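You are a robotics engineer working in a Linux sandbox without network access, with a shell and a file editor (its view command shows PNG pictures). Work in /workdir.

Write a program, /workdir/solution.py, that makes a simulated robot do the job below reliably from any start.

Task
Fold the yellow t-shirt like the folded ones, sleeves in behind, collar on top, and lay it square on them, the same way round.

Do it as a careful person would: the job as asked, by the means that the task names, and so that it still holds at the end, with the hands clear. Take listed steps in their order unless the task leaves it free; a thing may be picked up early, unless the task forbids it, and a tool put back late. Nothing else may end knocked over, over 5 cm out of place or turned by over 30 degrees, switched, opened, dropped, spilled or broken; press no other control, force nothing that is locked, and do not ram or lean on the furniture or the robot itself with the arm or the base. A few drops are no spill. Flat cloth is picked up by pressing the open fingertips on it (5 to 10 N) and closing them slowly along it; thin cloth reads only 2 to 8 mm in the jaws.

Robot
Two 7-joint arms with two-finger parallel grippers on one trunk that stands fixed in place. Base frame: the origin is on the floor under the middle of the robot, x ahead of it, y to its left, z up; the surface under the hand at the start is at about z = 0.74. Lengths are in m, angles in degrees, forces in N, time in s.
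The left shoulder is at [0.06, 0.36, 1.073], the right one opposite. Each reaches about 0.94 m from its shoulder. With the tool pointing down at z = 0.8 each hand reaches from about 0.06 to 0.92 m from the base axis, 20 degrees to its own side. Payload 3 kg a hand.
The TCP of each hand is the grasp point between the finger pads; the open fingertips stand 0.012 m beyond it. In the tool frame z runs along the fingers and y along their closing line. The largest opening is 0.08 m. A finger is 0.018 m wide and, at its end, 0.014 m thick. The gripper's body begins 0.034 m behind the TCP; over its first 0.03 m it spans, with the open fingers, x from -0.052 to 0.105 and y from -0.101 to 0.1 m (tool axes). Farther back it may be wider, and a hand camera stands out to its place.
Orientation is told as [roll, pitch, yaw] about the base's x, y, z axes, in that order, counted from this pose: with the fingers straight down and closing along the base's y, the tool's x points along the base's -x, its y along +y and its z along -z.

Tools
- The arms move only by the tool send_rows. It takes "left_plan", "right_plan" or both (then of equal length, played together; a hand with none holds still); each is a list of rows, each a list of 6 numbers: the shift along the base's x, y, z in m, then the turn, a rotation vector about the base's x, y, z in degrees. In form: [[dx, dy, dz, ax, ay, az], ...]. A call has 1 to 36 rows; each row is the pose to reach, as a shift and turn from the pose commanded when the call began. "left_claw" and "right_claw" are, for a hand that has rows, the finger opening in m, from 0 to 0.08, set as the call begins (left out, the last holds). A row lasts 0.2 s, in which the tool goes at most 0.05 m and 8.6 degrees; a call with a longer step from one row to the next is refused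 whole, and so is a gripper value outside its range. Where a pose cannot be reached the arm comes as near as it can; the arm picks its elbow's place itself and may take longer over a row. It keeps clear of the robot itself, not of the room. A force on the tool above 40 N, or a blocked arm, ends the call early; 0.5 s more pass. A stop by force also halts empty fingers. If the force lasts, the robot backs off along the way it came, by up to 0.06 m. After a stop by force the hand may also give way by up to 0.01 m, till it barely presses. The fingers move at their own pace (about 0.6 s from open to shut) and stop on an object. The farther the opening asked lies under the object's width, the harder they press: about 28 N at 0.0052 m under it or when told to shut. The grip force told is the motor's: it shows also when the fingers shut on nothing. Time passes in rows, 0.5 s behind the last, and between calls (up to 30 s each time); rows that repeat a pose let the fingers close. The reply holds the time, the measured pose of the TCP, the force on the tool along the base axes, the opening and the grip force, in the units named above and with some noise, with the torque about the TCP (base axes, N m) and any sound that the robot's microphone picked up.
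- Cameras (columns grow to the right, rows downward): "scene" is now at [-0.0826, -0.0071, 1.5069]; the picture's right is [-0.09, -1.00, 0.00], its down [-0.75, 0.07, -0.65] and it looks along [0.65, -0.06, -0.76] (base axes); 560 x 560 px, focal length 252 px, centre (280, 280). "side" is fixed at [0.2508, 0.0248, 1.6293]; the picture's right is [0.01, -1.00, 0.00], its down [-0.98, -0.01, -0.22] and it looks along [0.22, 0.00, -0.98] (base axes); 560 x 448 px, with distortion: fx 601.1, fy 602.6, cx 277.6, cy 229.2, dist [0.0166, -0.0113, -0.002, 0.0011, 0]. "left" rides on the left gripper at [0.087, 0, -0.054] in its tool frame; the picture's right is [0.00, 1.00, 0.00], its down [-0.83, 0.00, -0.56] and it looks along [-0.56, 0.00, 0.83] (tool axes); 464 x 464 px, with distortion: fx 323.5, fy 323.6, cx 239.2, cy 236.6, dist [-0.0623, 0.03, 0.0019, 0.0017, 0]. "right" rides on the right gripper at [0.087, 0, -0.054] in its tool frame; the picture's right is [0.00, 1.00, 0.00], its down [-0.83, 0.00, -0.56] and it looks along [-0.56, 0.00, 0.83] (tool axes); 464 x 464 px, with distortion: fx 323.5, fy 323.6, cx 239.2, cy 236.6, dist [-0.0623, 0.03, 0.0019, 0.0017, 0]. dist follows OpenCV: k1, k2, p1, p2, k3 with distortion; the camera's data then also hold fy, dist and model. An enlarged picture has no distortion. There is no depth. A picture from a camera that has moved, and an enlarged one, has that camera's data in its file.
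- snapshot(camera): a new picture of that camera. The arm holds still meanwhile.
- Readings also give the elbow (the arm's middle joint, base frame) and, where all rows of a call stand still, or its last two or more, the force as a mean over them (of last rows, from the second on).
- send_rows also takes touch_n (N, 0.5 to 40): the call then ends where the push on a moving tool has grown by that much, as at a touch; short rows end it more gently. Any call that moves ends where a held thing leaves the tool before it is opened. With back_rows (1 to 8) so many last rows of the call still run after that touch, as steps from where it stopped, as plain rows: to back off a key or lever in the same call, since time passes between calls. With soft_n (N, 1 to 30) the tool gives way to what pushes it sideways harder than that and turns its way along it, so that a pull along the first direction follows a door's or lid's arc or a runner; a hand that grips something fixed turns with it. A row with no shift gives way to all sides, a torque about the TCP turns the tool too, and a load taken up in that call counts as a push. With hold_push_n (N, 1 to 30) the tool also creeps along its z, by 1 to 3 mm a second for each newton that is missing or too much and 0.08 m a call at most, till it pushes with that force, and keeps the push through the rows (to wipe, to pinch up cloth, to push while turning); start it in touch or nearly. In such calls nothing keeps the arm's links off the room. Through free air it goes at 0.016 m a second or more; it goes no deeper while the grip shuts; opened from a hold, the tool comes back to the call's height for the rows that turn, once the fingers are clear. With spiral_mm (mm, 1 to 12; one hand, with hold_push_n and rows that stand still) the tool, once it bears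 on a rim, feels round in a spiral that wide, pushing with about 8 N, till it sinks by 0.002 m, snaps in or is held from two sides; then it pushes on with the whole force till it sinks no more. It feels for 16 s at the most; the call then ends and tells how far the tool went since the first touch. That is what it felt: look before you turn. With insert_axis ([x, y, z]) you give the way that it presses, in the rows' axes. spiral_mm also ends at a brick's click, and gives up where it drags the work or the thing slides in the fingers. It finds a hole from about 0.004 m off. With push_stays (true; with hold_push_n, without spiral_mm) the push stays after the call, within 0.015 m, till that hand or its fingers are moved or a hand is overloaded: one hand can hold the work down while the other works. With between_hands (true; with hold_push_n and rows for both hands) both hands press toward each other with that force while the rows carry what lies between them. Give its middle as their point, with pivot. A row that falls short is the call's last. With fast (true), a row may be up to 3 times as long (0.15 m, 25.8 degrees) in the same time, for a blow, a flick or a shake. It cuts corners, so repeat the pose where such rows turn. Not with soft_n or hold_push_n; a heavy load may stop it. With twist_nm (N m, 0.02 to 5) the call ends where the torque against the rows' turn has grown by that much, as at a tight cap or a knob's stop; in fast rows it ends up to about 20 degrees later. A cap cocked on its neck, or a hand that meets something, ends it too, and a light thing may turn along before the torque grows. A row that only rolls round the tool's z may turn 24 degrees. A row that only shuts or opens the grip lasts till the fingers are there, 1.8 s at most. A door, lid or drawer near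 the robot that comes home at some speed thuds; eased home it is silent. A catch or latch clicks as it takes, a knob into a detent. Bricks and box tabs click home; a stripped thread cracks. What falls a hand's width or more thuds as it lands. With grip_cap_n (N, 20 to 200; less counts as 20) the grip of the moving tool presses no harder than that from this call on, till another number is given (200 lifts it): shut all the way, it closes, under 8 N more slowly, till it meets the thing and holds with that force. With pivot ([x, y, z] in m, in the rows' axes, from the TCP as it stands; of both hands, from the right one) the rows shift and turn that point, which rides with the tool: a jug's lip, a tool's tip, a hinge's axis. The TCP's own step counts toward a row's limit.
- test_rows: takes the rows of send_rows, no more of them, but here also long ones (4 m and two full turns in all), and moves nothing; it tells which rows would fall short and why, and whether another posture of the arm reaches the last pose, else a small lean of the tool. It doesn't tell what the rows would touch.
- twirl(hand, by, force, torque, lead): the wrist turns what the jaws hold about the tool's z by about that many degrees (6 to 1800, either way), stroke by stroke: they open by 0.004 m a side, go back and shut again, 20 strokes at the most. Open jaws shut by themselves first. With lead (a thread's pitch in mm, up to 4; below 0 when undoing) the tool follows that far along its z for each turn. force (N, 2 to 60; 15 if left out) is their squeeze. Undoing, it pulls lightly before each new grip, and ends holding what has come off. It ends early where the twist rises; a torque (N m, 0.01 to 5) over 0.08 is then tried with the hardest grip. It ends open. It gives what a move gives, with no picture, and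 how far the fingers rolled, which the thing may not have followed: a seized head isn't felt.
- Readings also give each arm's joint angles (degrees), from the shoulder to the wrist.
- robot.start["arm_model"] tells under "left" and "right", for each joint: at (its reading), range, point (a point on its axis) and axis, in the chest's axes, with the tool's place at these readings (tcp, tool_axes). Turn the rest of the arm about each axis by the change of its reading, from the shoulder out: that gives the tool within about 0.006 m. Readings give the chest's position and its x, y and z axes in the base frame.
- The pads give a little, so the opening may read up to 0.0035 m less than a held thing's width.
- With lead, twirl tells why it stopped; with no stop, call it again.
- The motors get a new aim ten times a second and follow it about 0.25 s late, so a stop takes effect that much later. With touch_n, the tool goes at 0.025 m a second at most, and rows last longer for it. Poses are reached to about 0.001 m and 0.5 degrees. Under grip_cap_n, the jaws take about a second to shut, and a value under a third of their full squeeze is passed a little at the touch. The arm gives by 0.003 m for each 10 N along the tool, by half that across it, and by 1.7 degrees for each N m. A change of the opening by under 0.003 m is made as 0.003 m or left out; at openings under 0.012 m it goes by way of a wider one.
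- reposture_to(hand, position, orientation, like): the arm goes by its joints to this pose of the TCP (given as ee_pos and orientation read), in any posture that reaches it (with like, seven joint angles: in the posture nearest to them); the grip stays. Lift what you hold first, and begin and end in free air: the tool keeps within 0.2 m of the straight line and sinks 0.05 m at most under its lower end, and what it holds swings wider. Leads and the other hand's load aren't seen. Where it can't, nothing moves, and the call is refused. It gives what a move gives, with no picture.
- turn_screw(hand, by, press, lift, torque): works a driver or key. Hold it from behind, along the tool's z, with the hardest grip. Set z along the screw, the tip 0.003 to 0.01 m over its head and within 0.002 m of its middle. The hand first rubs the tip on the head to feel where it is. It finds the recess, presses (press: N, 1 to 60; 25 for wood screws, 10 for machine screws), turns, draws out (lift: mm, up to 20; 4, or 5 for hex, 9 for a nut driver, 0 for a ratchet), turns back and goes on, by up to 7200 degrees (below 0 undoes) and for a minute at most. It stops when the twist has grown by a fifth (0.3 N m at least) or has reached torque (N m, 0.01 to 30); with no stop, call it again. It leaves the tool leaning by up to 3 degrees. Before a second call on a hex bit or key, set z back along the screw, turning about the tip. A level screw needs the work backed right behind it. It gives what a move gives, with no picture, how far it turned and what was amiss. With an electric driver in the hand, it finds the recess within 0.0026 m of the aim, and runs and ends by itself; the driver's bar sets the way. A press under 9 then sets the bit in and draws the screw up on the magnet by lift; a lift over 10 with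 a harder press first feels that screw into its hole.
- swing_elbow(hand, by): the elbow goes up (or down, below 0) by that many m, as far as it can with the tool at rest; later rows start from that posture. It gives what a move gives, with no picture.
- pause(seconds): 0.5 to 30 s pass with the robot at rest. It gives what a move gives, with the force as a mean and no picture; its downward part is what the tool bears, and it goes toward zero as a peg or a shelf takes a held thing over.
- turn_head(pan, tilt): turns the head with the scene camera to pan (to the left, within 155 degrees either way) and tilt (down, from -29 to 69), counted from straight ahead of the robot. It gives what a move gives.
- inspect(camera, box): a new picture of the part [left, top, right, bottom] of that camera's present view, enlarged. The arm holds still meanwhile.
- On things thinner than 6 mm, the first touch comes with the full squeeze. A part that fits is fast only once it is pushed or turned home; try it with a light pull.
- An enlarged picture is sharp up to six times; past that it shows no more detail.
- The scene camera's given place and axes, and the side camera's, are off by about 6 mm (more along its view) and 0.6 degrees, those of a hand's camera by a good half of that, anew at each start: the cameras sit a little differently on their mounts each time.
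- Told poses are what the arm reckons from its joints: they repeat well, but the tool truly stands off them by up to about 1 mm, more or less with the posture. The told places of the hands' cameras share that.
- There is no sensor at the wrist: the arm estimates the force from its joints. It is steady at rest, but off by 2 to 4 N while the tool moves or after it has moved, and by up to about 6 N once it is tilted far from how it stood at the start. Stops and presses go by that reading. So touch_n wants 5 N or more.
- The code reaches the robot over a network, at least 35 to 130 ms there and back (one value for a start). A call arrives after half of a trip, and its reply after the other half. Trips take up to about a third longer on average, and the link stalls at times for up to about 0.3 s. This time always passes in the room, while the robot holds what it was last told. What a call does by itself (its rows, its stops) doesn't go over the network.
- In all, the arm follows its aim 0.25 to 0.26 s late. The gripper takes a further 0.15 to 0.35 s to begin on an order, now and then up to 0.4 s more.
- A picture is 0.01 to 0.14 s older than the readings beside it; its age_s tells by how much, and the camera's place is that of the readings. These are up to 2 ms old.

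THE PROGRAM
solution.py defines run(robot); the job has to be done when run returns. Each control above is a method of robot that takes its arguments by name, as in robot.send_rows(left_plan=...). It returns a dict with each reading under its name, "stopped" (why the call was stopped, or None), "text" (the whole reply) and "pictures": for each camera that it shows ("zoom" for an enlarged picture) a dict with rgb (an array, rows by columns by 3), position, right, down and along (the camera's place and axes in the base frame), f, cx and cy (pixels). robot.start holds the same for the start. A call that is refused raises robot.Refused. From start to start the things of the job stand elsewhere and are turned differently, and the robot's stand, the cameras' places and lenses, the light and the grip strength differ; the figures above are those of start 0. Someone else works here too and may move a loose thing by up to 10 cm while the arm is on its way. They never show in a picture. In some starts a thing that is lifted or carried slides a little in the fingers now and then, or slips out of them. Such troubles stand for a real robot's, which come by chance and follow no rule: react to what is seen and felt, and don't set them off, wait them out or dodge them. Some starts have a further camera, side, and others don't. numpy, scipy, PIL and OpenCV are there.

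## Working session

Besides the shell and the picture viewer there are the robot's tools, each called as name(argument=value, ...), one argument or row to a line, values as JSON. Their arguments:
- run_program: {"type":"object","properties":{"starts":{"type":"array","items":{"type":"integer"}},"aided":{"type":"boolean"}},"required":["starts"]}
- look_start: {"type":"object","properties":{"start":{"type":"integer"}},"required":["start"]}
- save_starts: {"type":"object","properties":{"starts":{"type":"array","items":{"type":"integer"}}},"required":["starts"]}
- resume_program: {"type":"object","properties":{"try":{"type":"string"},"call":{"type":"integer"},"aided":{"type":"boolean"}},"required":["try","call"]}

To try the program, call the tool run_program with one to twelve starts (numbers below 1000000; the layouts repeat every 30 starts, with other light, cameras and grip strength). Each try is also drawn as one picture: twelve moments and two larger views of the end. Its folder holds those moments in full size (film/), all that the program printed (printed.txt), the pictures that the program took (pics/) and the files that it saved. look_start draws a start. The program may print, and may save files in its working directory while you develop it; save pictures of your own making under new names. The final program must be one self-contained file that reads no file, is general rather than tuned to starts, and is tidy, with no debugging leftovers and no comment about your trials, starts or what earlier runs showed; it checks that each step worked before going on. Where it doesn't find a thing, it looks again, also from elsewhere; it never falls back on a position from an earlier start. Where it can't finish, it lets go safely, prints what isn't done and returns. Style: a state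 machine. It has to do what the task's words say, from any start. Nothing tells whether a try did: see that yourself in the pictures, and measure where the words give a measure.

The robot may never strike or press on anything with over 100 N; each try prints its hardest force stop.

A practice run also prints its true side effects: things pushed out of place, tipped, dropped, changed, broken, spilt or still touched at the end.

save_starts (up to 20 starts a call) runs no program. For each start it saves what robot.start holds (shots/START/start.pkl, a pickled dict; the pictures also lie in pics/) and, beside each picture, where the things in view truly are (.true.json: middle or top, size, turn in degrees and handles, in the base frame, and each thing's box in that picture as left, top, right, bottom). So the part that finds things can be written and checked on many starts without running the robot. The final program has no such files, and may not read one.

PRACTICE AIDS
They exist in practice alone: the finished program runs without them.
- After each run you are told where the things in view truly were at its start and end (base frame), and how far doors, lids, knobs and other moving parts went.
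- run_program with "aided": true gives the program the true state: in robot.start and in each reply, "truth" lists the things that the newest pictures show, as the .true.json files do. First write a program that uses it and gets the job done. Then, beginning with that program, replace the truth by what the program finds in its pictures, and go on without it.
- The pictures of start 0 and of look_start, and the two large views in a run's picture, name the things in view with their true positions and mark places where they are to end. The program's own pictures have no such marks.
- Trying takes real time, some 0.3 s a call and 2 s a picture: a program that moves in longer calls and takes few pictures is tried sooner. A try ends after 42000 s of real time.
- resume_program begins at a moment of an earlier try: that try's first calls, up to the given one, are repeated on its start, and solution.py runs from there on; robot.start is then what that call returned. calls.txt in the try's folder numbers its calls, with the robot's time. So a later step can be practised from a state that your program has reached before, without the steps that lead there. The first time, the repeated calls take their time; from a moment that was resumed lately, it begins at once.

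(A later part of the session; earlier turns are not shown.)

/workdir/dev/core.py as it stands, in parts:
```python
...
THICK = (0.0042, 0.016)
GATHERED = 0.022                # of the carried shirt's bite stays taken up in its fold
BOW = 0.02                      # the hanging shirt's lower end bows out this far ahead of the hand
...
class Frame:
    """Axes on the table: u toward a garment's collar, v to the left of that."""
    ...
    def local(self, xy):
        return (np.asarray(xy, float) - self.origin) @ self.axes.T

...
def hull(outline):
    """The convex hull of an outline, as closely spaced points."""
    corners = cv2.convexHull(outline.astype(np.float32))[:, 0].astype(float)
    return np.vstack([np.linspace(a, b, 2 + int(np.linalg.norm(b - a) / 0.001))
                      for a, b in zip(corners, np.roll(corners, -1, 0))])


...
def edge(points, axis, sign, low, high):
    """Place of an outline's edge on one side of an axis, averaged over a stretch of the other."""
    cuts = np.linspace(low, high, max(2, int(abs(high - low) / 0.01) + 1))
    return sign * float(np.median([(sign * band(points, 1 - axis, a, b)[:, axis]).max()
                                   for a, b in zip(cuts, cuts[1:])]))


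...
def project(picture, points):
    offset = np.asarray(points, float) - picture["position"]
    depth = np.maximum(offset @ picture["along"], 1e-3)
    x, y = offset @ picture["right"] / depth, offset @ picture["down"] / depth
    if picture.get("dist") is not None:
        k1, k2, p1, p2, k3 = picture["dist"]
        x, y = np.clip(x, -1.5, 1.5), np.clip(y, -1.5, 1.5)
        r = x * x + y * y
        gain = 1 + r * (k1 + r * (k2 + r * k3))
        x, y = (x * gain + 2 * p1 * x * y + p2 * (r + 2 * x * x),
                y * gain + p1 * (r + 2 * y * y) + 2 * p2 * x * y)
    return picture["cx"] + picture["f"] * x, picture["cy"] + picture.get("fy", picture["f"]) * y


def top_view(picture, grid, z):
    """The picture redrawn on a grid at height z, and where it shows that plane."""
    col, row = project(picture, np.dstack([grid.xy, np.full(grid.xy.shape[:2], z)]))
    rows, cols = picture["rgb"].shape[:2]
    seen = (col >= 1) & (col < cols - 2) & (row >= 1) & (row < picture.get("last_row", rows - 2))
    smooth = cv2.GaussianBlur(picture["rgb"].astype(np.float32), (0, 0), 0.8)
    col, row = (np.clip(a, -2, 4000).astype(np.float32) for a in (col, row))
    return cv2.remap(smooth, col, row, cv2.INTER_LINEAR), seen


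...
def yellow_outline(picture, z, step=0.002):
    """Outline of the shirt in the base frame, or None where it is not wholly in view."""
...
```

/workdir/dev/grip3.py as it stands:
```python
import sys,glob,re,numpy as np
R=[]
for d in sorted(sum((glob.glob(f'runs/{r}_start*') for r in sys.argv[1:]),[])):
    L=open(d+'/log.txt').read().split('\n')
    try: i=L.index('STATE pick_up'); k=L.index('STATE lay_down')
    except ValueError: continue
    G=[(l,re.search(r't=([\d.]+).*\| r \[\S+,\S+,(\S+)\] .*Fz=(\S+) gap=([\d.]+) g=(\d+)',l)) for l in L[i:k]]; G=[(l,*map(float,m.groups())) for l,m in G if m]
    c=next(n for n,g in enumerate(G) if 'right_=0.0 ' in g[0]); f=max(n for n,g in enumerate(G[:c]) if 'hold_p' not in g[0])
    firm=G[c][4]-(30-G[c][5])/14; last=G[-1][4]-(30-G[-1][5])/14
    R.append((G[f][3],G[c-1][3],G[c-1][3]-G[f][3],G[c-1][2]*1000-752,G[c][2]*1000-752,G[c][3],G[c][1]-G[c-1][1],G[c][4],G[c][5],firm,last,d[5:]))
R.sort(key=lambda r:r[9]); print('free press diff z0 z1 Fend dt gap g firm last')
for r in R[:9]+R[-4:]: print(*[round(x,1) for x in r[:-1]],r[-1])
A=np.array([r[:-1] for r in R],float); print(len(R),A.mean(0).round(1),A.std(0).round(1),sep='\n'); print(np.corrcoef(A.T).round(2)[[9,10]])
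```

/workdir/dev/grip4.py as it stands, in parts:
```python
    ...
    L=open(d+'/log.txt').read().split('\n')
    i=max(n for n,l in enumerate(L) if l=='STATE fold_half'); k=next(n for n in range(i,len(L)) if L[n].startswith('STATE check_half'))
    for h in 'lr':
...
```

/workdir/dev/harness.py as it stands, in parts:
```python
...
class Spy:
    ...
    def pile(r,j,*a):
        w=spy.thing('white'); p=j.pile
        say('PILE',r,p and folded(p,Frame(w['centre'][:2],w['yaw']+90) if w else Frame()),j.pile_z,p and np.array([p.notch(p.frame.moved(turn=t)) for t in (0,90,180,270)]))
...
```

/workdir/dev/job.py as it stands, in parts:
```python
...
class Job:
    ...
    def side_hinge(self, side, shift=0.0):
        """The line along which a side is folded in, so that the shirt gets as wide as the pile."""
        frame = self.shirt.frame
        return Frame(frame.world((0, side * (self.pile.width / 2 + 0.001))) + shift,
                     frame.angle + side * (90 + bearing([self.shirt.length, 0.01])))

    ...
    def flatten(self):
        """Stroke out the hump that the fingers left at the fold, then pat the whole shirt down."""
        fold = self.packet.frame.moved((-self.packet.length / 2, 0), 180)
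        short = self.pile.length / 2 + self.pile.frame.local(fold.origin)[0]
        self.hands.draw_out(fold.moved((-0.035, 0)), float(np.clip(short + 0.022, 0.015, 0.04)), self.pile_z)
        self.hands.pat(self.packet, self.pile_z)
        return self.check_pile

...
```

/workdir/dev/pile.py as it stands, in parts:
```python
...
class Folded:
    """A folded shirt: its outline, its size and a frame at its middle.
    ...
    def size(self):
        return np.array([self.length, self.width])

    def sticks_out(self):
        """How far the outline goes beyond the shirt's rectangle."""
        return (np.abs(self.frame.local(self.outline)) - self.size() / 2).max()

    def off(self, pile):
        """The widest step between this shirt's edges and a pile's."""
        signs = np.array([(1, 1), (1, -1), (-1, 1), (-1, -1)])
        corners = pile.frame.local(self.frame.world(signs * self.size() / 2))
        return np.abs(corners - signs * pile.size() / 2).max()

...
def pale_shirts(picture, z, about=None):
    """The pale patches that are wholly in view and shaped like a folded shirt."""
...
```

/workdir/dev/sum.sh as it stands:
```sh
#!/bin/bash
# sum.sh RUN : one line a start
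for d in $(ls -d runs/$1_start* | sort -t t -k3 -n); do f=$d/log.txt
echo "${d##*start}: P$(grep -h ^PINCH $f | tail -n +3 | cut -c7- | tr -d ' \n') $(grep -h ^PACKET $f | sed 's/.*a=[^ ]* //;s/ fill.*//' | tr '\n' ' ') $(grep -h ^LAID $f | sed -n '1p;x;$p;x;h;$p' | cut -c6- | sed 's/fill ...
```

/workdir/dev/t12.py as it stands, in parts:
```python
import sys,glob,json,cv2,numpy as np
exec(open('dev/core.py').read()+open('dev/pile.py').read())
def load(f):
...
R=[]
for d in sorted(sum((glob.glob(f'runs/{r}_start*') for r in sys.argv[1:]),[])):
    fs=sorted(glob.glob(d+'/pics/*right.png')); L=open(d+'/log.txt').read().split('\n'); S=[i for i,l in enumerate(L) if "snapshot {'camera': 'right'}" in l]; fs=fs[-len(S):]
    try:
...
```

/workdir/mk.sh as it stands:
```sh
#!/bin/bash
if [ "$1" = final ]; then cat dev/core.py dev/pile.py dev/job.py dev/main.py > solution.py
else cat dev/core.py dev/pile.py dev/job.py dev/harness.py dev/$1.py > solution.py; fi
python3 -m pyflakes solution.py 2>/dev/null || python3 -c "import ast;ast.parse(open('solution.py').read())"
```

run_program(
  starts=[234,235,236,237,238,239,243,251,253,257,260,284],
)

```text
start 234: the program ran to its end; ended at 289 s after 183 calls; force stops 0; side effects: none; picture: runs/057_start234/film.png
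truly, at the start (base frame, m): yellow t-shirt middle [0.584, 0.066, 0.742], its own corners (two of the hem, then the upper outer ends) [[0.418, -0.166, 0.742], [0.311, 0.149, 0.742], [0.611, 0.342, 0.743], [0.774, -0.136, 0.743]], the middle of its top edge [0.776, 0.132, 0.742], 100% lying open; folded white t-shirt middle [0.488, -0.419, 0.771], turned -115.0 degrees; folded red t-shirt middle [0.497, -0.415, 0.75], turned -118.0 degrees
truly, at the end (base frame, m): yellow t-shirt middle [0.482, -0.4, 0.794], its own corners (two of the hem, then the upper outer ends) [[0.576, -0.426, 0.79], [0.55, -0.462, 0.795], [0.52, -0.371, 0.811], [0.498, -0.314, 0.784]], the middle of its top edge [0.576, -0.436, 0.793], 26% lying open; folded white t-shirt middle [0.488, -0.419, 0.771], turned -115.0 degrees; folded red t-shirt middle [0.497, -0.415, 0.75], turned -118.0 degrees
The shirt lies folded on the pile.

start 235: the program ran to its end; ended at 268 s after 175 calls; force stops 0; side effects: none; picture: runs/057_start235/film.png
truly, at the start (base frame, m): yellow t-shirt middle [0.57, 0.04, 0.742], its own corners (two of the hem, then the upper outer ends) [[0.419, -0.202, 0.742], [0.292, 0.106, 0.742], [0.58, 0.317, 0.743], [0.772, -0.15, 0.743]], the middle of its top edge [0.757, 0.117, 0.742], 100% lying open; folded white t-shirt middle [0.5, -0.508, 0.771], turned -77.0 degrees; folded red t-shirt middle [0.51, -0.495, 0.75], turned -80.0 degrees
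truly, at the end (base frame, m): yellow t-shirt middle [0.469, -0.508, 0.792], its own corners (two of the hem, then the upper outer ends) [[0.552, -0.459, 0.79], [0.567, -0.505, 0.789], [0.493, -0.475, 0.802], [0.429, -0.439, 0.79]], the middle of its top edge [0.572, -0.475, 0.784], 28% lying open; folded white t-shirt middle [0.5, -0.508, 0.771], turned -77.0 degrees; folded red t-shirt middle [0.51, -0.495, 0.75], turned -80.0 degrees
Not done: the folded shirt does not lie square on the pile.

start 236: the program ran to its end; ended at 229 s after 152 calls; force stops 0; side effects: none; picture: runs/057_start236/film.png
truly, at the start (base frame, m): yellow t-shirt middle [0.556, -0.01, 0.742], its own corners (two of the hem, then the upper outer ends) [[0.388, -0.24, 0.742], [0.284, 0.076, 0.742], [0.584, 0.264, 0.741], [0.743, -0.214, 0.742]], the middle of its top edge [0.749, 0.053, 0.742], 100% lying open; folded white t-shirt middle [0.545, -0.472, 0.771], turned -117.0 degrees; folded red t-shirt middle [0.554, -0.468, 0.75], turned -119.0 degrees
truly, at the end (base frame, m): yellow t-shirt middle [0.534, -0.465, 0.794], its own corners (two of the hem, then the upper outer ends) [[0.641, -0.465, 0.793], [0.592, -0.518, 0.786], [0.574, -0.472, 0.791], [0.577, -0.4, 0.782]], the middle of its top edge [0.625, -0.529, 0.783], 30% lying open; folded white t-shirt middle [0.545, -0.472, 0.771], turned -117.0 degrees; folded red t-shirt middle [0.554, -0.468, 0.75], turned -119.0 degrees
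Not done: the shirt is not folded as neatly as those on the pile.

start 237: the program ran to its end; ended at 233 s after 156 calls; force stops 0; side effects: none; picture: runs/057_start237/film.png
truly, at the start (base frame, m): yellow t-shirt middle [0.574, -0.011, 0.742], its own corners (two of the hem, then the upper outer ends) [[0.366, -0.206, 0.742], [0.323, 0.124, 0.742], [0.656, 0.254, 0.743], [0.72, -0.247, 0.743]], the middle of its top edge [0.775, 0.015, 0.742], 100% lying open; folded white t-shirt middle [0.577, -0.48, 0.771], turned -79.0 degrees; folded red t-shirt middle [0.588, -0.468, 0.75], turned -82.0 degrees
truly, at the end (base frame, m): yellow t-shirt middle [0.559, -0.477, 0.793], its own corners (two of the hem, then the upper outer ends) [[0.648, -0.459, 0.799], [0.646, -0.495, 0.793], [0.592, -0.413, 0.8], [0.529, -0.417, 0.79]], the middle of its top edge [0.661, -0.47, 0.786], 26% lying open; folded white t-shirt middle [0.577, -0.48, 0.771], turned -79.0 degrees; folded red t-shirt middle [0.588, -0.468, 0.75], turned -82.0 degrees
The shirt lies folded on the pile.

start 238: the program ran to its end; ended at 239 s after 160 calls; force stops 0; side effects: none; picture: runs/057_start238/film.png
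truly, at the start (base frame, m): yellow t-shirt middle [0.546, 0.044, 0.742], its own corners (two of the hem, then the upper outer ends) [[0.288, -0.077, 0.742], [0.349, 0.25, 0.742], [0.705, 0.271, 0.743], [0.612, -0.225, 0.743]], the middle of its top edge [0.745, 0.007, 0.742], 100% lying open; folded white t-shirt middle [0.493, -0.438, 0.771], turned -113.0 degrees; folded red t-shirt middle [0.502, -0.434, 0.75], turned -115.0 degrees
truly, at the end (base frame, m): yellow t-shirt middle [0.48, -0.421, 0.793], its own corners (two of the hem, then the upper outer ends) [[0.574, -0.443, 0.79], [0.557, -0.463, 0.795], [0.531, -0.39, 0.804], [0.491, -0.332, 0.777]], the middle of its top edge [0.576, -0.457, 0.787], 27% lying open; folded white t-shirt middle [0.493, -0.438, 0.771], turned -113.0 degrees; folded red t-shirt middle [0.502, -0.434, 0.75], turned -115.0 degrees
The shirt lies folded on the pile.

start 239: the program ran to its end; ended at 238 s after 153 calls; force stops 0; side effects: none; picture: runs/057_start239/film.png
truly, at the start (base frame, m): yellow t-shirt middle [0.54, -0.05, 0.742], its own corners (two of the hem, then the upper outer ends) [[0.361, -0.272, 0.742], [0.272, 0.049, 0.742], [0.584, 0.224, 0.743], [0.718, -0.263, 0.743]], the middle of its top edge [0.735, 0.004, 0.742], 100% lying open; folded white t-shirt middle [0.553, -0.597, 0.771], turned -64.0 degrees; folded red t-shirt middle [0.56, -0.592, 0.75], turned -67.0 degrees
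truly, at the end (base frame, m): yellow t-shirt middle [0.53, -0.603, 0.794], its own corners (two of the hem, then the upper outer ends) [[0.605, -0.54, 0.797], [0.617, -0.581, 0.793], [0.566, -0.663, 0.79], [0.485, -0.525, 0.778]], the middle of its top edge [0.628, -0.56, 0.783], 27% lying open; folded white t-shirt middle [0.553, -0.597, 0.771], turned -64.0 degrees; folded red t-shirt middle [0.56, -0.592, 0.75], turned -67.0 degrees
The shirt lies folded on the pile.

start 243: the program ran to its end; ended at 242 s after 156 calls; force stops 0; side effects: none; picture: runs/057_start243/film.png
truly, at the start (base frame, m): yellow t-shirt middle [0.562, -0.081, 0.742], its own corners (two of the hem, then the upper outer ends) [[0.357, -0.28, 0.742], [0.309, 0.05, 0.742], [0.639, 0.186, 0.743], [0.713, -0.314, 0.743]], the middle of its top edge [0.763, -0.051, 0.742], 100% lying open; folded white t-shirt middle [0.558, -0.566, 0.771], turned -108.0 degrees; folded red t-shirt middle [0.568, -0.564, 0.75], turned -110.0 degrees
truly, at the end (base frame, m): yellow t-shirt middle [0.542, -0.558, 0.795], its own corners (two of the hem, then the upper outer ends) [[0.634, -0.566, 0.786], [0.615, -0.625, 0.789], [0.585, -0.528, 0.806], [0.542, -0.47, 0.792]], the middle of its top edge [0.646, -0.591, 0.783], 27% lying open; folded white t-shirt middle [0.558, -0.566, 0.771], turned -108.0 degrees; folded red t-shirt middle [0.568, -0.564, 0.75], turned -110.0 degrees
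The shirt lies folded on the pile.

start 251: the program ran to its end; ended at 239 s after 155 calls; force stops 0; side effects: none; picture: runs/057_start251/film.png
truly, at the start (base frame, m): yellow t-shirt middle [0.549, -0.114, 0.742], its own corners (two of the hem, then the upper outer ends) [[0.311, -0.27, 0.742], [0.325, 0.062, 0.742], [0.675, 0.133, 0.743], [0.653, -0.371, 0.743]], the middle of its top edge [0.752, -0.123, 0.742], 100% lying open; folded white t-shirt middle [0.487, -0.548, 0.771], turned -103.0 degrees; folded red t-shirt middle [0.497, -0.549, 0.75], turned -106.0 degrees
truly, at the end (base frame, m): yellow t-shirt middle [0.478, -0.542, 0.793], its own corners (two of the hem, then the upper outer ends) [[0.578, -0.538, 0.792], [0.564, -0.578, 0.792], [0.52, -0.507, 0.808], [0.493, -0.474, 0.79]], the middle of its top edge [0.58, -0.564, 0.788], 27% lying open; folded white t-shirt middle [0.487, -0.548, 0.771], turned -103.0 degrees; folded red t-shirt middle [0.497, -0.549, 0.75], turned -106.0 degrees
The shirt lies folded on the pile.

start 253: the program ran to its end; ended at 241 s after 157 calls; force stops 0; side effects: none; picture: runs/057_start253/film.png
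truly, at the start (base frame, m): yellow t-shirt middle [0.561, -0.004, 0.742], its own corners (two of the hem, then the upper outer ends) [[0.336, -0.179, 0.742], [0.324, 0.154, 0.742], [0.667, 0.253, 0.743], [0.685, -0.251, 0.743]], the middle of its top edge [0.764, 0.004, 0.742], 100% lying open
truly, at the end (base frame, m): yellow t-shirt middle [0.427, -0.585, 0.794], its own corners (two of the hem, then the upper outer ends) [[0.504, -0.526, 0.794], [0.505, -0.548, 0.799], [0.459, -0.518, 0.803], [0.383, -0.565, 0.794]], the middle of its top edge [0.523, -0.544, 0.784], 26% lying open; folded white t-shirt middle [0.448, -0.564, 0.771], turned -67.0 degrees; folded red t-shirt middle [0.455, -0.557, 0.75], turned -69.0 degrees
The shirt lies folded on the pile.

start 257: the program ran to its end; ended at 242 s after 156 calls; force stops 0; side effects: none; picture: runs/057_start257/film.png
truly, at the start (base frame, m): yellow t-shirt middle [0.532, -0.066, 0.742], its own corners (two of the hem, then the upper outer ends) [[0.311, -0.246, 0.742], [0.291, 0.087, 0.742], [0.63, 0.193, 0.742], [0.662, -0.31, 0.743]], the middle of its top edge [0.735, -0.053, 0.742], 100% lying open; folded white t-shirt middle [0.554, -0.437, 0.771], turned -97.0 degrees; folded red t-shirt middle [0.564, -0.44, 0.75], turned -99.0 degrees
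truly, at the end (base frame, m): yellow t-shirt middle [0.536, -0.437, 0.794], its own corners (two of the hem, then the upper outer ends) [[0.618, -0.446, 0.793], [0.61, -0.462, 0.794], [0.584, -0.394, 0.805], [0.56, -0.384, 0.794]], the middle of its top edge [0.64, -0.462, 0.783], 27% lying open; folded white t-shirt middle [0.554, -0.437, 0.771], turned -97.0 degrees; folded red t-shirt middle [0.564, -0.44, 0.75], turned -99.0 degrees
The shirt lies folded on the pile.

start 260: the program ran to its end; ended at 249 s after 157 calls; force stops 0; side effects: none; picture: runs/057_start260/film.png
truly, at the start (base frame, m): yellow t-shirt middle [0.492, -0.006, 0.742], its own corners (two of the hem, then the upper outer ends) [[0.269, -0.185, 0.742], [0.252, 0.148, 0.742], [0.594, 0.251, 0.743], [0.62, -0.253, 0.743]], the middle of its top edge [0.695, 0.004, 0.742], 100% lying open; folded white t-shirt middle [0.529, -0.578, 0.771], turned -116.0 degrees; folded red t-shirt middle [0.537, -0.574, 0.75], turned -119.0 degrees
truly, at the end (base frame, m): yellow t-shirt middle [0.522, -0.574, 0.794], its own corners (two of the hem, then the upper outer ends) [[0.607, -0.589, 0.788], [0.592, -0.625, 0.787], [0.594, -0.544, 0.805], [0.525, -0.516, 0.791]], the middle of its top edge [0.616, -0.624, 0.783], 26% lying open; folded white t-shirt middle [0.529, -0.578, 0.771], turned -116.0 degrees; folded red t-shirt middle [0.537, -0.574, 0.75], turned -119.0 degrees
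The shirt lies folded on the pile.

start 284: the program ran to its end; ended at 252 s after 158 calls; force stops 0; side effects: none; picture: runs/057_start284/film.png
truly, at the start (base frame, m): yellow t-shirt middle [0.489, -0.097, 0.742], its own corners (two of the hem, then the upper outer ends) [[0.25, -0.252, 0.742], [0.266, 0.08, 0.742], [0.616, 0.149, 0.743], [0.592, -0.355, 0.743]], the middle of its top edge [0.692, -0.107, 0.742], 100% lying open; folded white t-shirt middle [0.441, -0.578, 0.771], turned -105.0 degrees; folded red t-shirt middle [0.451, -0.577, 0.75], turned -108.0 degrees
truly, at the end (base frame, m): yellow t-shirt middle [0.426, -0.567, 0.793], its own corners (two of the hem, then the upper outer ends) [[0.494, -0.598, 0.786], [0.483, -0.617, 0.792], [0.498, -0.547, 0.796], [0.431, -0.478, 0.789]], the middle of its top edge [0.538, -0.594, 0.783], 28% lying open; folded white t-shirt middle [0.441, -0.578, 0.771], turned -105.0 degrees; folded red t-shirt middle [0.451, -0.577, 0.75], turned -108.0 degrees
The shirt lies folded on the pile.
```

```bash
cd /workdir; dev/sum.sh 057; python3 dev/grip3.py 057 | head -4; grep -h '!!' runs/057_*/log.txt | cut -c1-250; python3 dev/shots.py 057 6 280 PACKET:0,LAID:0,LAID:-1
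```

```text
234: P[3.2,4.5][2.9,2.7][10.4] 227x186 => d=[004 009] a=5.4 201x173 w91 off 024 bare 1 => d=[001 008] a=4.9 199x184 w104 off 022 => d=[-005 0.01 ] a=5.0 209x183 w107 off 020 n5 
235: P[3.2,3.2][3.2,2.9][9.3] 225x193 => d=[-006 002] a=3.1 212x186 w100 off 016 => d=[-007 005] a=5.6 212x194 w109 off 022 => d=[-015 005] a=4.9 219x195 w105 off 025 n3 
236: P[2.2,3.0][8.5] 224x208 => d=[-004 002] a=0.6 216x189 w109 off 008 => d=[0. 001] a=-2.3 218x205 out 010 w115 off 016 => d=[-001 001] a=-1.2 229x208 w113 off 016 n3 
237: P[2.5,2.7][9.5] 218x176 => d=[-004 006] a=-2.6 209x168 w95 off 017 => d=[-003 006] a=-2.3 212x175 w104 off 014 => d=[-008 004] a=-1.8 219x179 w103 off 012 n4 
238: P[3.1,2.7][10.4] 214x187 => d=[001 007] a=3.5 201x184 w98 off 017 => d=[001 0.01 ] a=4.1 204x190 w107 off 022 => d=[-009 0.01 ] a=3.2 215x193 w105 off 022 n3 
239: P[2.9,2.9][8.6] 224x203 => d=[-009 004] a=0.1 211x180 w108 off 014 => d=[-007 005] a=0.7 213x186 w115 off 013 => d=[-012 005] a=-0.7 220x187 w115 off 014 n3 
243: P[2.6,2.6][9.2] 222x188 => d=[002 004] a=3.7 202x176 w91 off 018 => d=[-0. -002] a=1.6 206x190 w107 off 012 => d=[-003 -001] a=2.3 213x191 w105 off 012 n4 
251: P[2.2,2.9][9.4] 215x184 => d=[ 007 -001] a=-0.5 205x181 w100 off 016 => d=[007 001] a=1.4 208x190 w113 off 017 => d=[-001 002] a=2.3 215x189 w114 off 010 n4 
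253: P[2.0,2.7][11.1] 217x174 => d=[-015 -017] a=2.1 216x175 w102 off 025 => d=[-012 -016] a=2.4 215x178 w107 off 022 => d=[-019 -016] a=2.0 217x179 w107 off 025 n4 
257: P[2.2,2.7][9.5] 221x184 => d=[-003 -004] a=-2.3 206x181 w102 off 015 => d=[-001 -005] a=-2.7 211x185 w107 off 012 => d=[-006 -006] a=-3.3 220x185 w109 off 014 n4 
260: P[1.9,2.7][9.9] 217x172 => d=[ 008 -005] a=-3.6 211x164 w95 off 021 => d=[ 006 -001] a=-1.9 210x175 w104 off 016 => d=[ 003 -002] a=-3.7 220x175 w105 off 013 n4 
284: P[3.4,2.9][9.2] 231x184 => d=[001 003] a=-2.7 211x177 w89 off 011 => d=[005 003] a=-2.1 219x186 w102 off 011 => d=[-003 004] a=-1.7 230x186 w101 off 009 n3 
free press diff z0 z1 Fend dt gap g firm last
1.9 9.3 7.4 5.0 5.0 9.4 2.6 8.5 18.0 7.6 6.8 057_start236
1.1 8.7 7.6 5.0 5.0 8.9 3.7 8.6 24.0 8.2 7.3 057_start239
0.8 9.4 8.6 7.0 7.0 9.7 3.0 9.2 26.0 8.9 7.9 057_start284
```

View /workdir/pics/m.png

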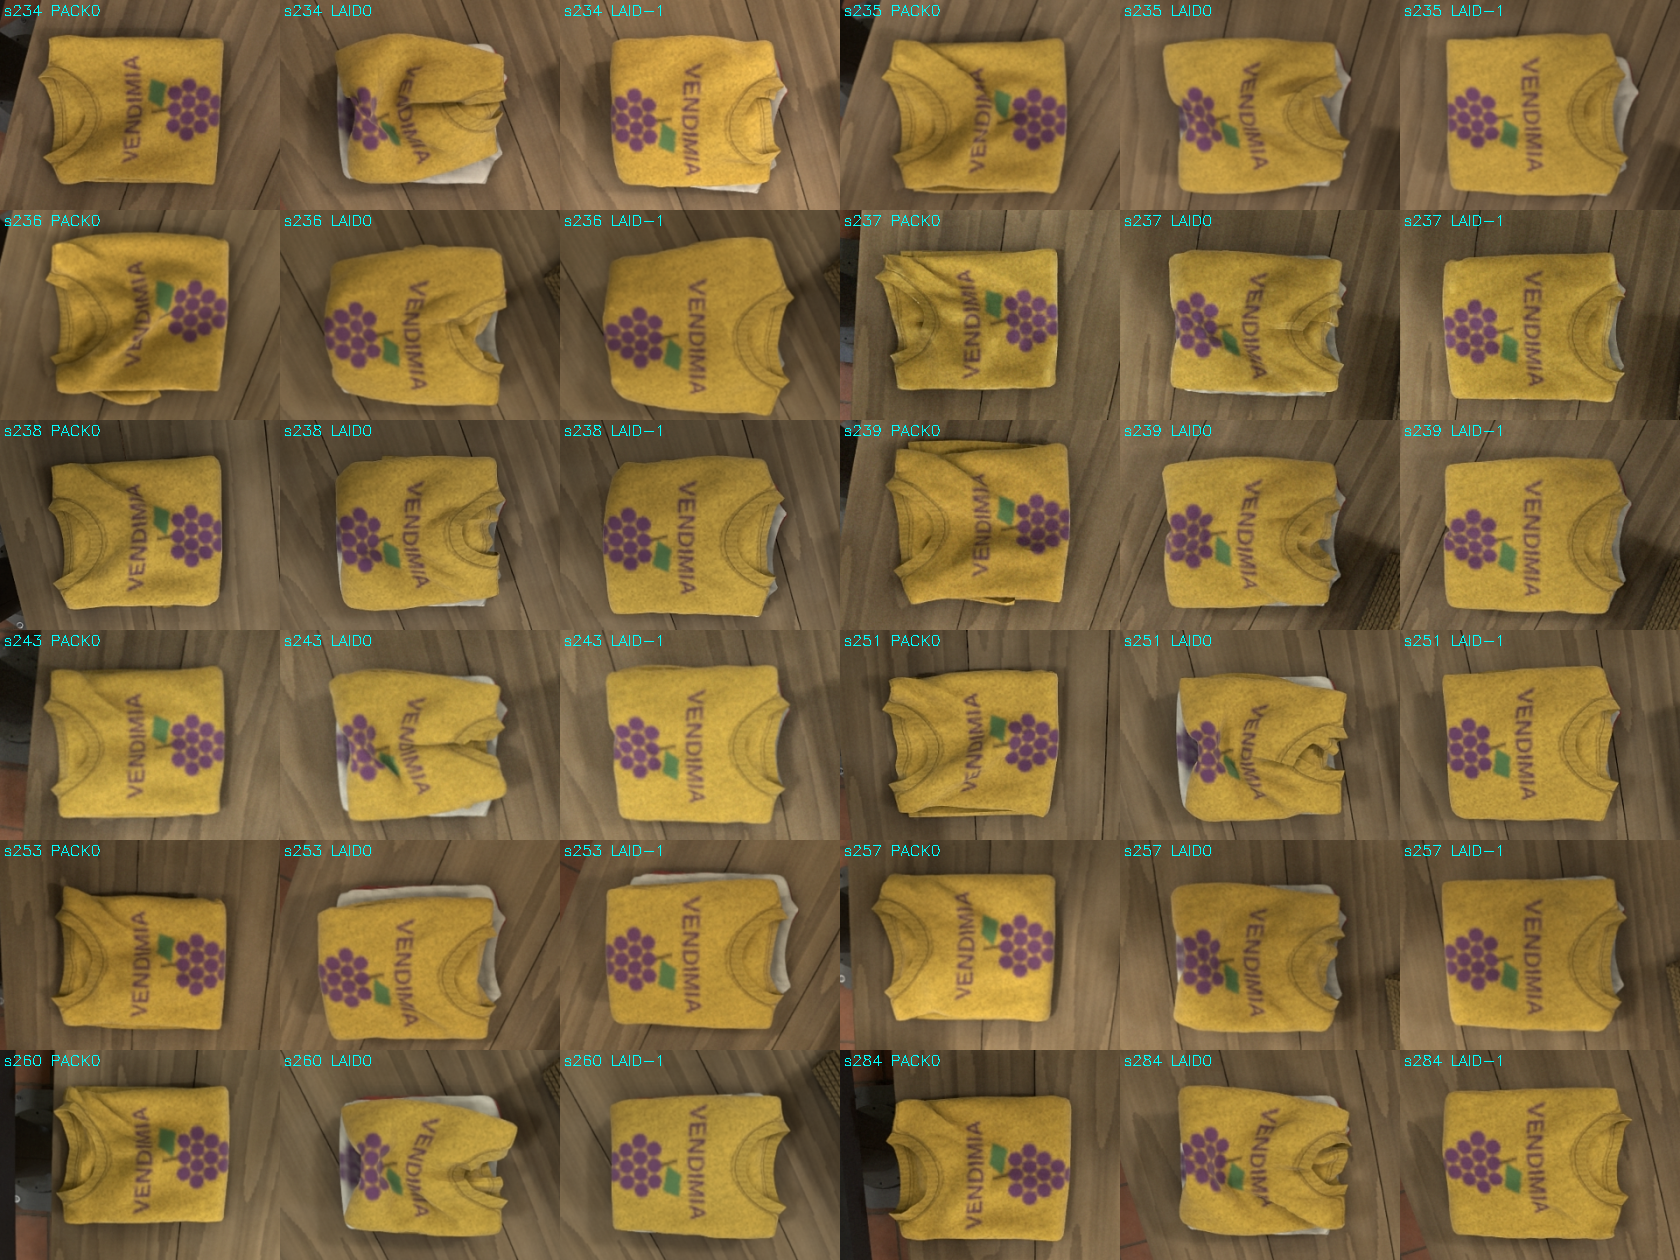

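```bash
cd /workdir; for s in 236 253; do grep -E '^(PACKET|LAID|BEYOND|HALF|PINCH|closeup|HEAD|PILE|DRAW)' runs/057_start$s/log.txt | cut -c1-110 | tr '\n' ';'; echo; done; cat > dev/t13.py <<'E'
import sys,glob,json,cv2,numpy as np,re
exec(open('dev/core.py').read()+open('dev/pile.py').read())
def load(f):
    p=json.load(open(f[:-3]+'json')); p['rgb']=cv2.imread(f)[...,::-1]
    for k in ('position','right','down','along'): p[k]=np.array(p[k],float)
    p['last_row']=310; return p
R=[]
for d in sorted(sum((glob.glob(f'runs/{r}_start*') for r in sys.argv[1:]),[])):
    fs=sorted(glob.glob(d+'/pics/*right.png')); L=open(d+'/log.txt').read().split('\n'); S=[i for i,l in enumerate(L) if "snapshot {'camera': 'right'}" in l]; fs=fs[-len(S):]
    i0=max(i for i,l in enumerate(L) if l=='STATE fold_half'); f=next(f for f,i in zip(fs,S) if i>i0); o=yellow_outline(load(f),0.748)
    a=cv2.minAreaRect(o.astype('f4'))[2]; a=(a+45)%90-45; P=Frame(o.mean(0),a).local(o); P[:,0]-=P[:,0].min()
    w=[1000*(edge(P,1,1,u,u+0.04)-edge(P,1,-1,u,u+0.04)) for u in (0.02,0.2,0.36)]
    la=[l for l in L if l.startswith('LAID')][-1]; pk=[l for l in L if l.startswith('PACKET')][0]
    g=lambda l:float(re.search(r'x(0\.\d+)',l)[1])*1000
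    R.append((*w,g(pk),g(la),d[5:]))
R.sort(key=lambda r:r[4]); print('hem mid top packet final')
for r in R[:4]+R[-7:]: print(*[round(x) for x in r[:-1]],r[-1])
A=np.array([r[:-1] for r in R]); print(A.mean(0).round(1),A.std(0).round(1),np.corrcoef(A.T)[-1].round(2))
E
python3 dev/t13.py 041 047 051 057
```

```text
PILE True d=[ 0.543 -0.466] a=-26.3 0.222x0.182 fill 0.95 0.7742456209245707 [0.01  0.001 0.    0.001];closeup [0.001 0.005] 0.996;closeup [0.009 0.01 ] 0.992;PINCH [4.1, 3.0];BEYOND -0.006;closeup [0.001 0.003] 0.996;closeup [0.011 0.001] 0.995;PINCH [2.2, 3.3];BEYOND 0.003;closeup [0.002 0.005] 0.99;closeup [ 0.008 -0.007] 0.99;PINCH [2.2, 3.0];HALF 0.008 0.52;PACKET d=[0. 0.] a=0.0 0.224x0.208 fill 0.95 out 0.004 w100  None;PILE True d=[ 0.544 -0.466] a=-26.2 0.223x0.183 fill 0.95 0.7735200209083016 [0.01  0.    0.001 0.001];closeup [ 0.004 -0.004] 0.992;PINCH [8.5];HEAD (array([0., 0.]), 0.0);LAID d=[-0.004  0.002] a=0.6 0.216x0.189 fill 0.93 out 0.003 w109 off 0.008 bare 0 None;LAID d=[0.    0.001] a=-2.3 0.218x0.205 fill 0.92 out 0.010 w115 off 0.016 bare 0 None;DRAW 151 0.025;LAID d=[-0.001  0.001] a=-1.2 0.229x0.208 fill 0.91 out 0.006 w113 off 0.016 bare 0 None;
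PILE True d=[ 0.447 -0.562] a=24.0 0.222x0.181 fill 0.95 0.7705025198976719 [ 0.011 -0.     0.     0.001];closeup [ 0.007 -0.006] 0.996;closeup [ 0.015 -0.005] 0.997;PINCH [2.7, 3.2];BEYOND -0.009;closeup [-0.001 -0.009] 0.996;closeup [ 0.009 -0.015] 0.996;PINCH [3.5, 3.0];BEYOND -0.01;closeup [0.002 0.01 ] 0.991;closeup [ 0.001 -0.004] 0.99;PINCH [2.0, 2.7];HALF 0.005 0.5;PACKET d=[0. 0.] a=0.0 0.217x0.174 fill 0.97 out 0.004 w100  None;PILE True d=[ 0.446 -0.562] a=23.8 0.222x0.182 fill 0.95 0.7694583840677793 [0.01 0.   0.   0.  ];closeup [-0.002 -0.002] 0.986;PINCH [11.1];HEAD (array([0., 0.]), 0.0);LAID d=[-0.015 -0.017] a=2.1 0.216x0.175 fill 0.97 out 0.002 w102 off 0.025 bare 0 None;DRAW 116 0.024;LAID d=[-0.013 -0.016] a=2.6 0.215x0.177 fill 0.97 out 0.002 w105 off 0.023 bare 0 None;LAID d=[-0.012 -0.016] a=2.4 0.215x0.178 fill 0.97 out 0.002 w107 off 0.022 bare 0 None;DRAW 206 0.015;LAID d=[-0.019 -0.016] a=2.0 0.217x0.179 fill 0.97 out 0.003 w107 off 0.025 bare 0 None;
hem mid top packet final
160 163 171 172 175 057_start260
176 176 179 184 176 051_start213
163 171 174 175 178 051_start222
181 182 185 190 179 041_start194
179 186 190 195 197 041_start188
191 194 200 208 198 047_start186
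181 184 191 189 198 047_start190
190 191 193 192 199 047_start254
185 189 196 194 201 051_start219
181 189 196 208 208 057_start236
189 189 196 198 210 051_start221
[176.6 180.3 186.  188.4 188.8] [10.1  7.5  6.8  8.3  7.4] [0.56 0.7  0.74 0.69 1.  ]
```

```bash
cd /workdir; cat > dev/t14.py <<'E'
import sys,glob,re,numpy as np
R=[]
for d in sorted(sum((glob.glob(f'runs/{r}_start*') for r in sys.argv[1:]),[])):
    L=open(d+'/log.txt').read().split('\n'); la=[l for l in L if l.startswith('LAID')]; pk=[l for l in L if l.startswith('PACKET')][0]
    def g(l):
        m=re.search(r'd=\[\s*(\S+)\s+(\S+)\s*\] a=(\S+) (\S+)x(\S+)',l); u,v,a,n,w=map(float,m.groups()); return np.array([u-n/2+.111,u+n/2-.111,n,v,a/1000])*1000
    far=float([l for l in L if l.startswith('DRAW')][-1].split()[2])*1000; P,A,B,F=g(pk),g(la[0]),g(la[-2]),g(la[-1])
    R.append((P[2],P[2]-B[2],far,A[0],B[0],F[0],B[1],F[1],F[0]-B[0],F[1]-B[1],F[3],F[4],d[5:]))
R.sort(key=lambda r:r[1]); print('len lost far fold0 foldB foldF colB colF dfold dcol v a')
for r in R: print(*[round(x) for x in r[:-1]],r[-1])
A=np.array([r[:-1] for r in R]); print(A.mean(0).round(1),A.std(0).round(1),sep='\n')
for k in (8,9): print(np.linalg.lstsq(np.c_[A[:,1:3],np.ones(len(A))],A[:,k],rcond=None)[0].round(2))
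E
python3 dev/t14.py 051 057
```

```text
len lost far fold0 foldB foldF colB colF dfold dcol v a
221 2 26 5 4 -2 1 -3 -5 -3 -4 -6 051_start222
217 2 15 -12 -8 -16 -16 -22 -8 -6 -16 2 057_start253
214 3 26 4 3 -5 -9 -10 -8 -2 -1 0 051_start218
218 3 26 8 5 -1 -3 1 -5 3 2 0 051_start231
238 4 15 -12 -13 -13 -1 -1 0 0 -11 -3 051_start213
222 6 29 6 7 -8 1 -8 -15 -9 0 0 051_start215
215 6 28 7 6 -5 -8 -12 -11 -5 1 0 051_start233
224 6 25 -1 2 -5 -2 3 -7 5 1 -1 057_start236
218 6 24 3 2 -6 -8 -9 -8 -1 4 -2 057_start237
215 7 36 16 14 3 0 -5 -12 -5 2 2 057_start251
217 7 35 13 12 4 0 2 -8 2 -2 -4 057_start260
212 8 40 22 22 -10 4 -18 -32 -22 3 1 051_start223
217 9 35 14 12 -4 -2 -12 -16 -10 2 1 051_start219
214 10 33 11 10 -5 -8 -12 -16 -4 10 3 057_start238
221 10 26 5 5 -5 -7 -7 -10 -1 -6 -3 057_start257
224 11 19 -3 -3 -11 -12 -13 -8 -1 5 -1 057_start239
231 12 29 7 7 -7 4 1 -14 -3 4 -2 057_start284
221 13 40 22 22 10 8 8 -12 0 -1 4 051_start227
225 13 20 -1 -2 -13 -12 -16 -11 -4 5 5 057_start235
223 15 35 13 12 -2 -2 2 -14 4 5 1 051_start221
222 16 30 12 8 2 -8 -8 -7 0 -1 2 057_start243
225 18 36 12 13 1 -3 -3 -12 0 0 -4 051_start229
232 20 20 -3 -3 -8 -13 -7 -5 6 0 -2 051_start214
227 28 36 14 12 2 -10 -12 -11 -1 10 5 057_start234
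[221.4   9.8  28.5   6.6   6.1  -4.4  -4.3  -6.7 -10.5  -2.4   0.5   0. ]
[6.2 6.2 7.2 8.8 8.2 6.  5.9 7.2 5.9 5.6 5.6 2.8]
[ 0.1  -0.55  4.09]
[ 0.35 -0.32  3.27]
```

```bash
cd /workdir; cp dev/core.py dev/core_057.bak; cp dev/job.py dev/job_057.bak; cp dev/pile.py dev/pile_057.bak
sed -i 's/^GATHERED = 0.022 /GATHERED = 0.018 /' dev/core.py
sed -i 's/np.clip(short + 0.022, 0.015, 0.04)/np.clip(short + 0.016, 0.018, 0.032)/; s/bearing(\[self.shirt.length, 0.01\])/bearing([self.shirt.length, 0.007])/' dev/job.py
diff dev/job.py dev/job_057.bak; diff dev/core.py dev/core_057.bak
./mk.sh final; python3 dev/mock.py | tail -n 2 | cut -c1-200; awk 'length>120' solution.py; wc -l solution.py; grep -n -E 'open\(|import|print\(|trial|start [0-9]' solution.py; sed -n 12,45p solution.py
cat > dev/judge.py <<'E'
"""judge.py RUN : measure the end of each try of the plain program from its pictures, and draw them"""
import sys,glob,json,cv2,numpy as np
exec(open('dev/core.py').read()+open('dev/pile.py').read())
def load(f):
    p=json.load(open(f[:-3]+'json')); p['rgb']=cv2.imread(f)[...,::-1]
    for k in ('position','right','down','along'): p[k]=np.array(p[k],float)
    p['last_row']=310; return p
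ims=[]
for d in sorted(glob.glob(f'runs/{sys.argv[1]}_start*'),key=lambda d:int(d.split('start')[1])):
    fs=sorted(glob.glob(d+'/pics/*right.png')); P=[load(f) for f in fs[1:]]; last=P[-1]; s=d.split('start')[1]
    try:
        near=[p for p in P if abs(p['position'][2]-1.15)<0.005 and np.linalg.norm(p['position'][:2]-last['position'][:2])<0.13]
        views=[v[0] for v in (pale_shirts(p,0.771,0) for p in near) if v][-2:]
        pile=views[0]; pile.frame=Frame(np.mean([v.frame.origin for v in views],0),np.mean([v.frame.angle for v in views]))
        o=yellow_outline(last,0.793); F=Folded(hull(o),0); q=pile.frame.local(o)
        box=np.r_[q.min(0)+pile.size()/2,q.max(0)-pile.size()/2]*1000
        print(s,f'size {F.length*1000:.0f}x{F.width*1000:.0f} pile {pile.length*1000:.0f}x{pile.width*1000:.0f} mid',(pile.frame.local(F.frame.origin)*1000).round(),f'turn {F.frame.angle-pile.frame.angle:.1f} corners {F.off(pile)*1000:.0f} box',box.round(),f'out {Folded(o,F.frame.angle).sticks_out()*1000:.0f}',open(d+'/printed.txt').read().strip()[:12])
    except Exception as e: print(s,'not measured',repr(e)[:60],open(d+'/printed.txt').read().strip())
    im=cv2.resize(last['rgb'][40:280,90:390,::-1],(350,280),interpolation=cv2.INTER_CUBIC); im=np.clip(im*min(2.0,max(1,190/np.percentile(im[...,2],97))),0,255).astype('u1').copy()
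    cv2.putText(im,s,(3,15),0,0.5,(255,255,0),1); ims.append(im)
while len(ims)%4: ims.append(ims[0]*0)
cv2.imwrite('pics/m.png',np.vstack([np.hstack(ims[i:i+4]) for i in range(0,len(ims),4)]))
E
python3 dev/judge.py 057
```

```text
379c379
<                      frame.angle + side * (90 + bearing([self.shirt.length, 0.007])))
---
>                      frame.angle + side * (90 + bearing([self.shirt.length, 0.01])))
547c547
<         self.hands.draw_out(fold.moved((-0.035, 0)), float(np.clip(short + 0.016, 0.018, 0.032)), self.pile_z)
---
>         self.hands.draw_out(fold.moved((-0.035, 0)), float(np.clip(short + 0.022, 0.015, 0.04)), self.pile_z)
34c34
< GATHERED = 0.018                # of the carried shirt's bite stays taken up in its fold
---
> GATHERED = 0.022                # of the carried shirt's bite stays taken up in its fold
0
The shirt lies folded on the pile.
1160 solution.py
3:from collections import Counter
4:from contextlib import suppress
6:import cv2
7:import numpy as np
8:from scipy import ndimage
9:from scipy.spatial import cKDTree
10:from scipy.spatial.transform import Rotation
475:    def is_open(self):
851:        print(f"Not done: {self.undone}." if self.undone else "The shirt lies folded on the pile.")
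947:            if self.shirt.is_open():
HANDS = ("left", "right")
SIDE = {"left": 1, "right": -1}
PARK = {"left": (0.53, 0.30, 1.03), "right": (0.53, -0.30, 1.03)}
SHOULDER = {"left": (0.06, 0.36), "right": (0.06, -0.36)}
ROOM, REACH = 0.31, 0.79        # nearest and farthest easy place of an upright hand, level from its shoulder
ELBOW_OUT = 0.375               # the left elbow is kept inside this y, for the wall on that side
WRIST = 0.21                    # from the TCP back to the wrist
WORK_X, WORK_Y = (0.15, 1.0), (-0.95, 0.65)
TABLE = 0.74                    # height of the table top
TIP = 0.012                     # the fingertips stand this far beyond the TCP
PAD_STIFFNESS = 14000.0         # of the jaws on a pinch of cloth, N/m
CLOTH = 0.004                   # top of the flat shirt over the table

PRESS = 7.0                     # push of the open fingertips on cloth to be pinched, N
FIRM_PRESS = 8.0                # the same over the free hand's reading, to reach all layers of the folded shirt
PAT = 12.0                      # push that flattens the folded shirt, N
SIDE_BITE = 0.031               # finger openings for a side, a shoulder and the folded shirt
SHOULDER_BITE = 0.034
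CARRY_BITE = 0.08
WIDE_OPEN = 0.08
THIN = (0.0009, 0.005)          # what the jaws read on a sound pinch of an edge, and of the folded shirt
THICK = (0.0042, 0.016)
GATHERED = 0.018                # of the carried shirt's bite stays taken up in its fold
BOW = 0.02                      # the hanging shirt's lower end bows out this far ahead of the hand
OVERHANG = 0.02                 # the collar is laid this far beyond the hem
TOLERANCE = 0.025               # allowed difference from the pile's size and edges
STICKING_OUT = 0.015            # allowed for anything beyond the folded shirt's rectangle
MOST_ROWS = 33                  # of a path in one call
MOST_VISITS = 8                 # of any one state


class Trouble(Exception):
    """A step did not work."""

234 size 207x182 pile 221x181 mid [-4. 10.] turn 5.0 corners 19 box [-0.  4. -7. 12.] out 1 The shirt li
235 size 220x196 pile 225x183 mid [-15.   5.] turn 5.0 corners 26 box [-17.  -5.  -9.  20.] out 5 Not done: th
236 size 231x210 pile 224x184 mid [-2.  1.] turn -1.3 corners 17 box [ -7. -20.   3.  16.] out 6 Not done: th
237 size 219x180 pile 223x182 mid [-8.  4.] turn -1.5 corners 12 box [ -6.   0. -10.   3.] out 3 The shirt li
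238 size 214x193 pile 222x181 mid [-9. 10.] turn 3.4 corners 22 box [ -5.  -1. -13.  20.] out 3 The shirt li
239 size 222x188 pile 223x183 mid [-11.   5.] turn -0.8 corners 13 box [-13.   1. -12.   8.] out 2 The shirt li
243 size 215x192 pile 224x183 mid [-3. -1.] turn 2.2 corners 11 box [-3. -6. -7.  5.] out 2 The shirt li
251 size 211x186 pile 220x179 mid [-1.  2.] turn 2.4 corners 10 box [ 1. -3. -3.  9.] out 2 The shirt li
253 size 217x178 pile 222x182 mid [-19. -16.] turn 1.7 corners 24 box [-17. -14. -20. -12.] out 3 The shirt li
257 size 219x185 pile 222x182 mid [-7. -5.] turn -3.2 corners 14 box [ -6. -11.  -6.   0.] out 1 The shirt li
260 size 217x173 pile 219x179 mid [ 4. -2.] turn -3.5 corners 12 box [ 2. -4.  4. -6.] out 4 The shirt li
284 size 226x183 pile 220x180 mid [-4.  4.] turn -1.6 corners 9 box [-7. -0. -0.  7.] out 1 The shirt li
```

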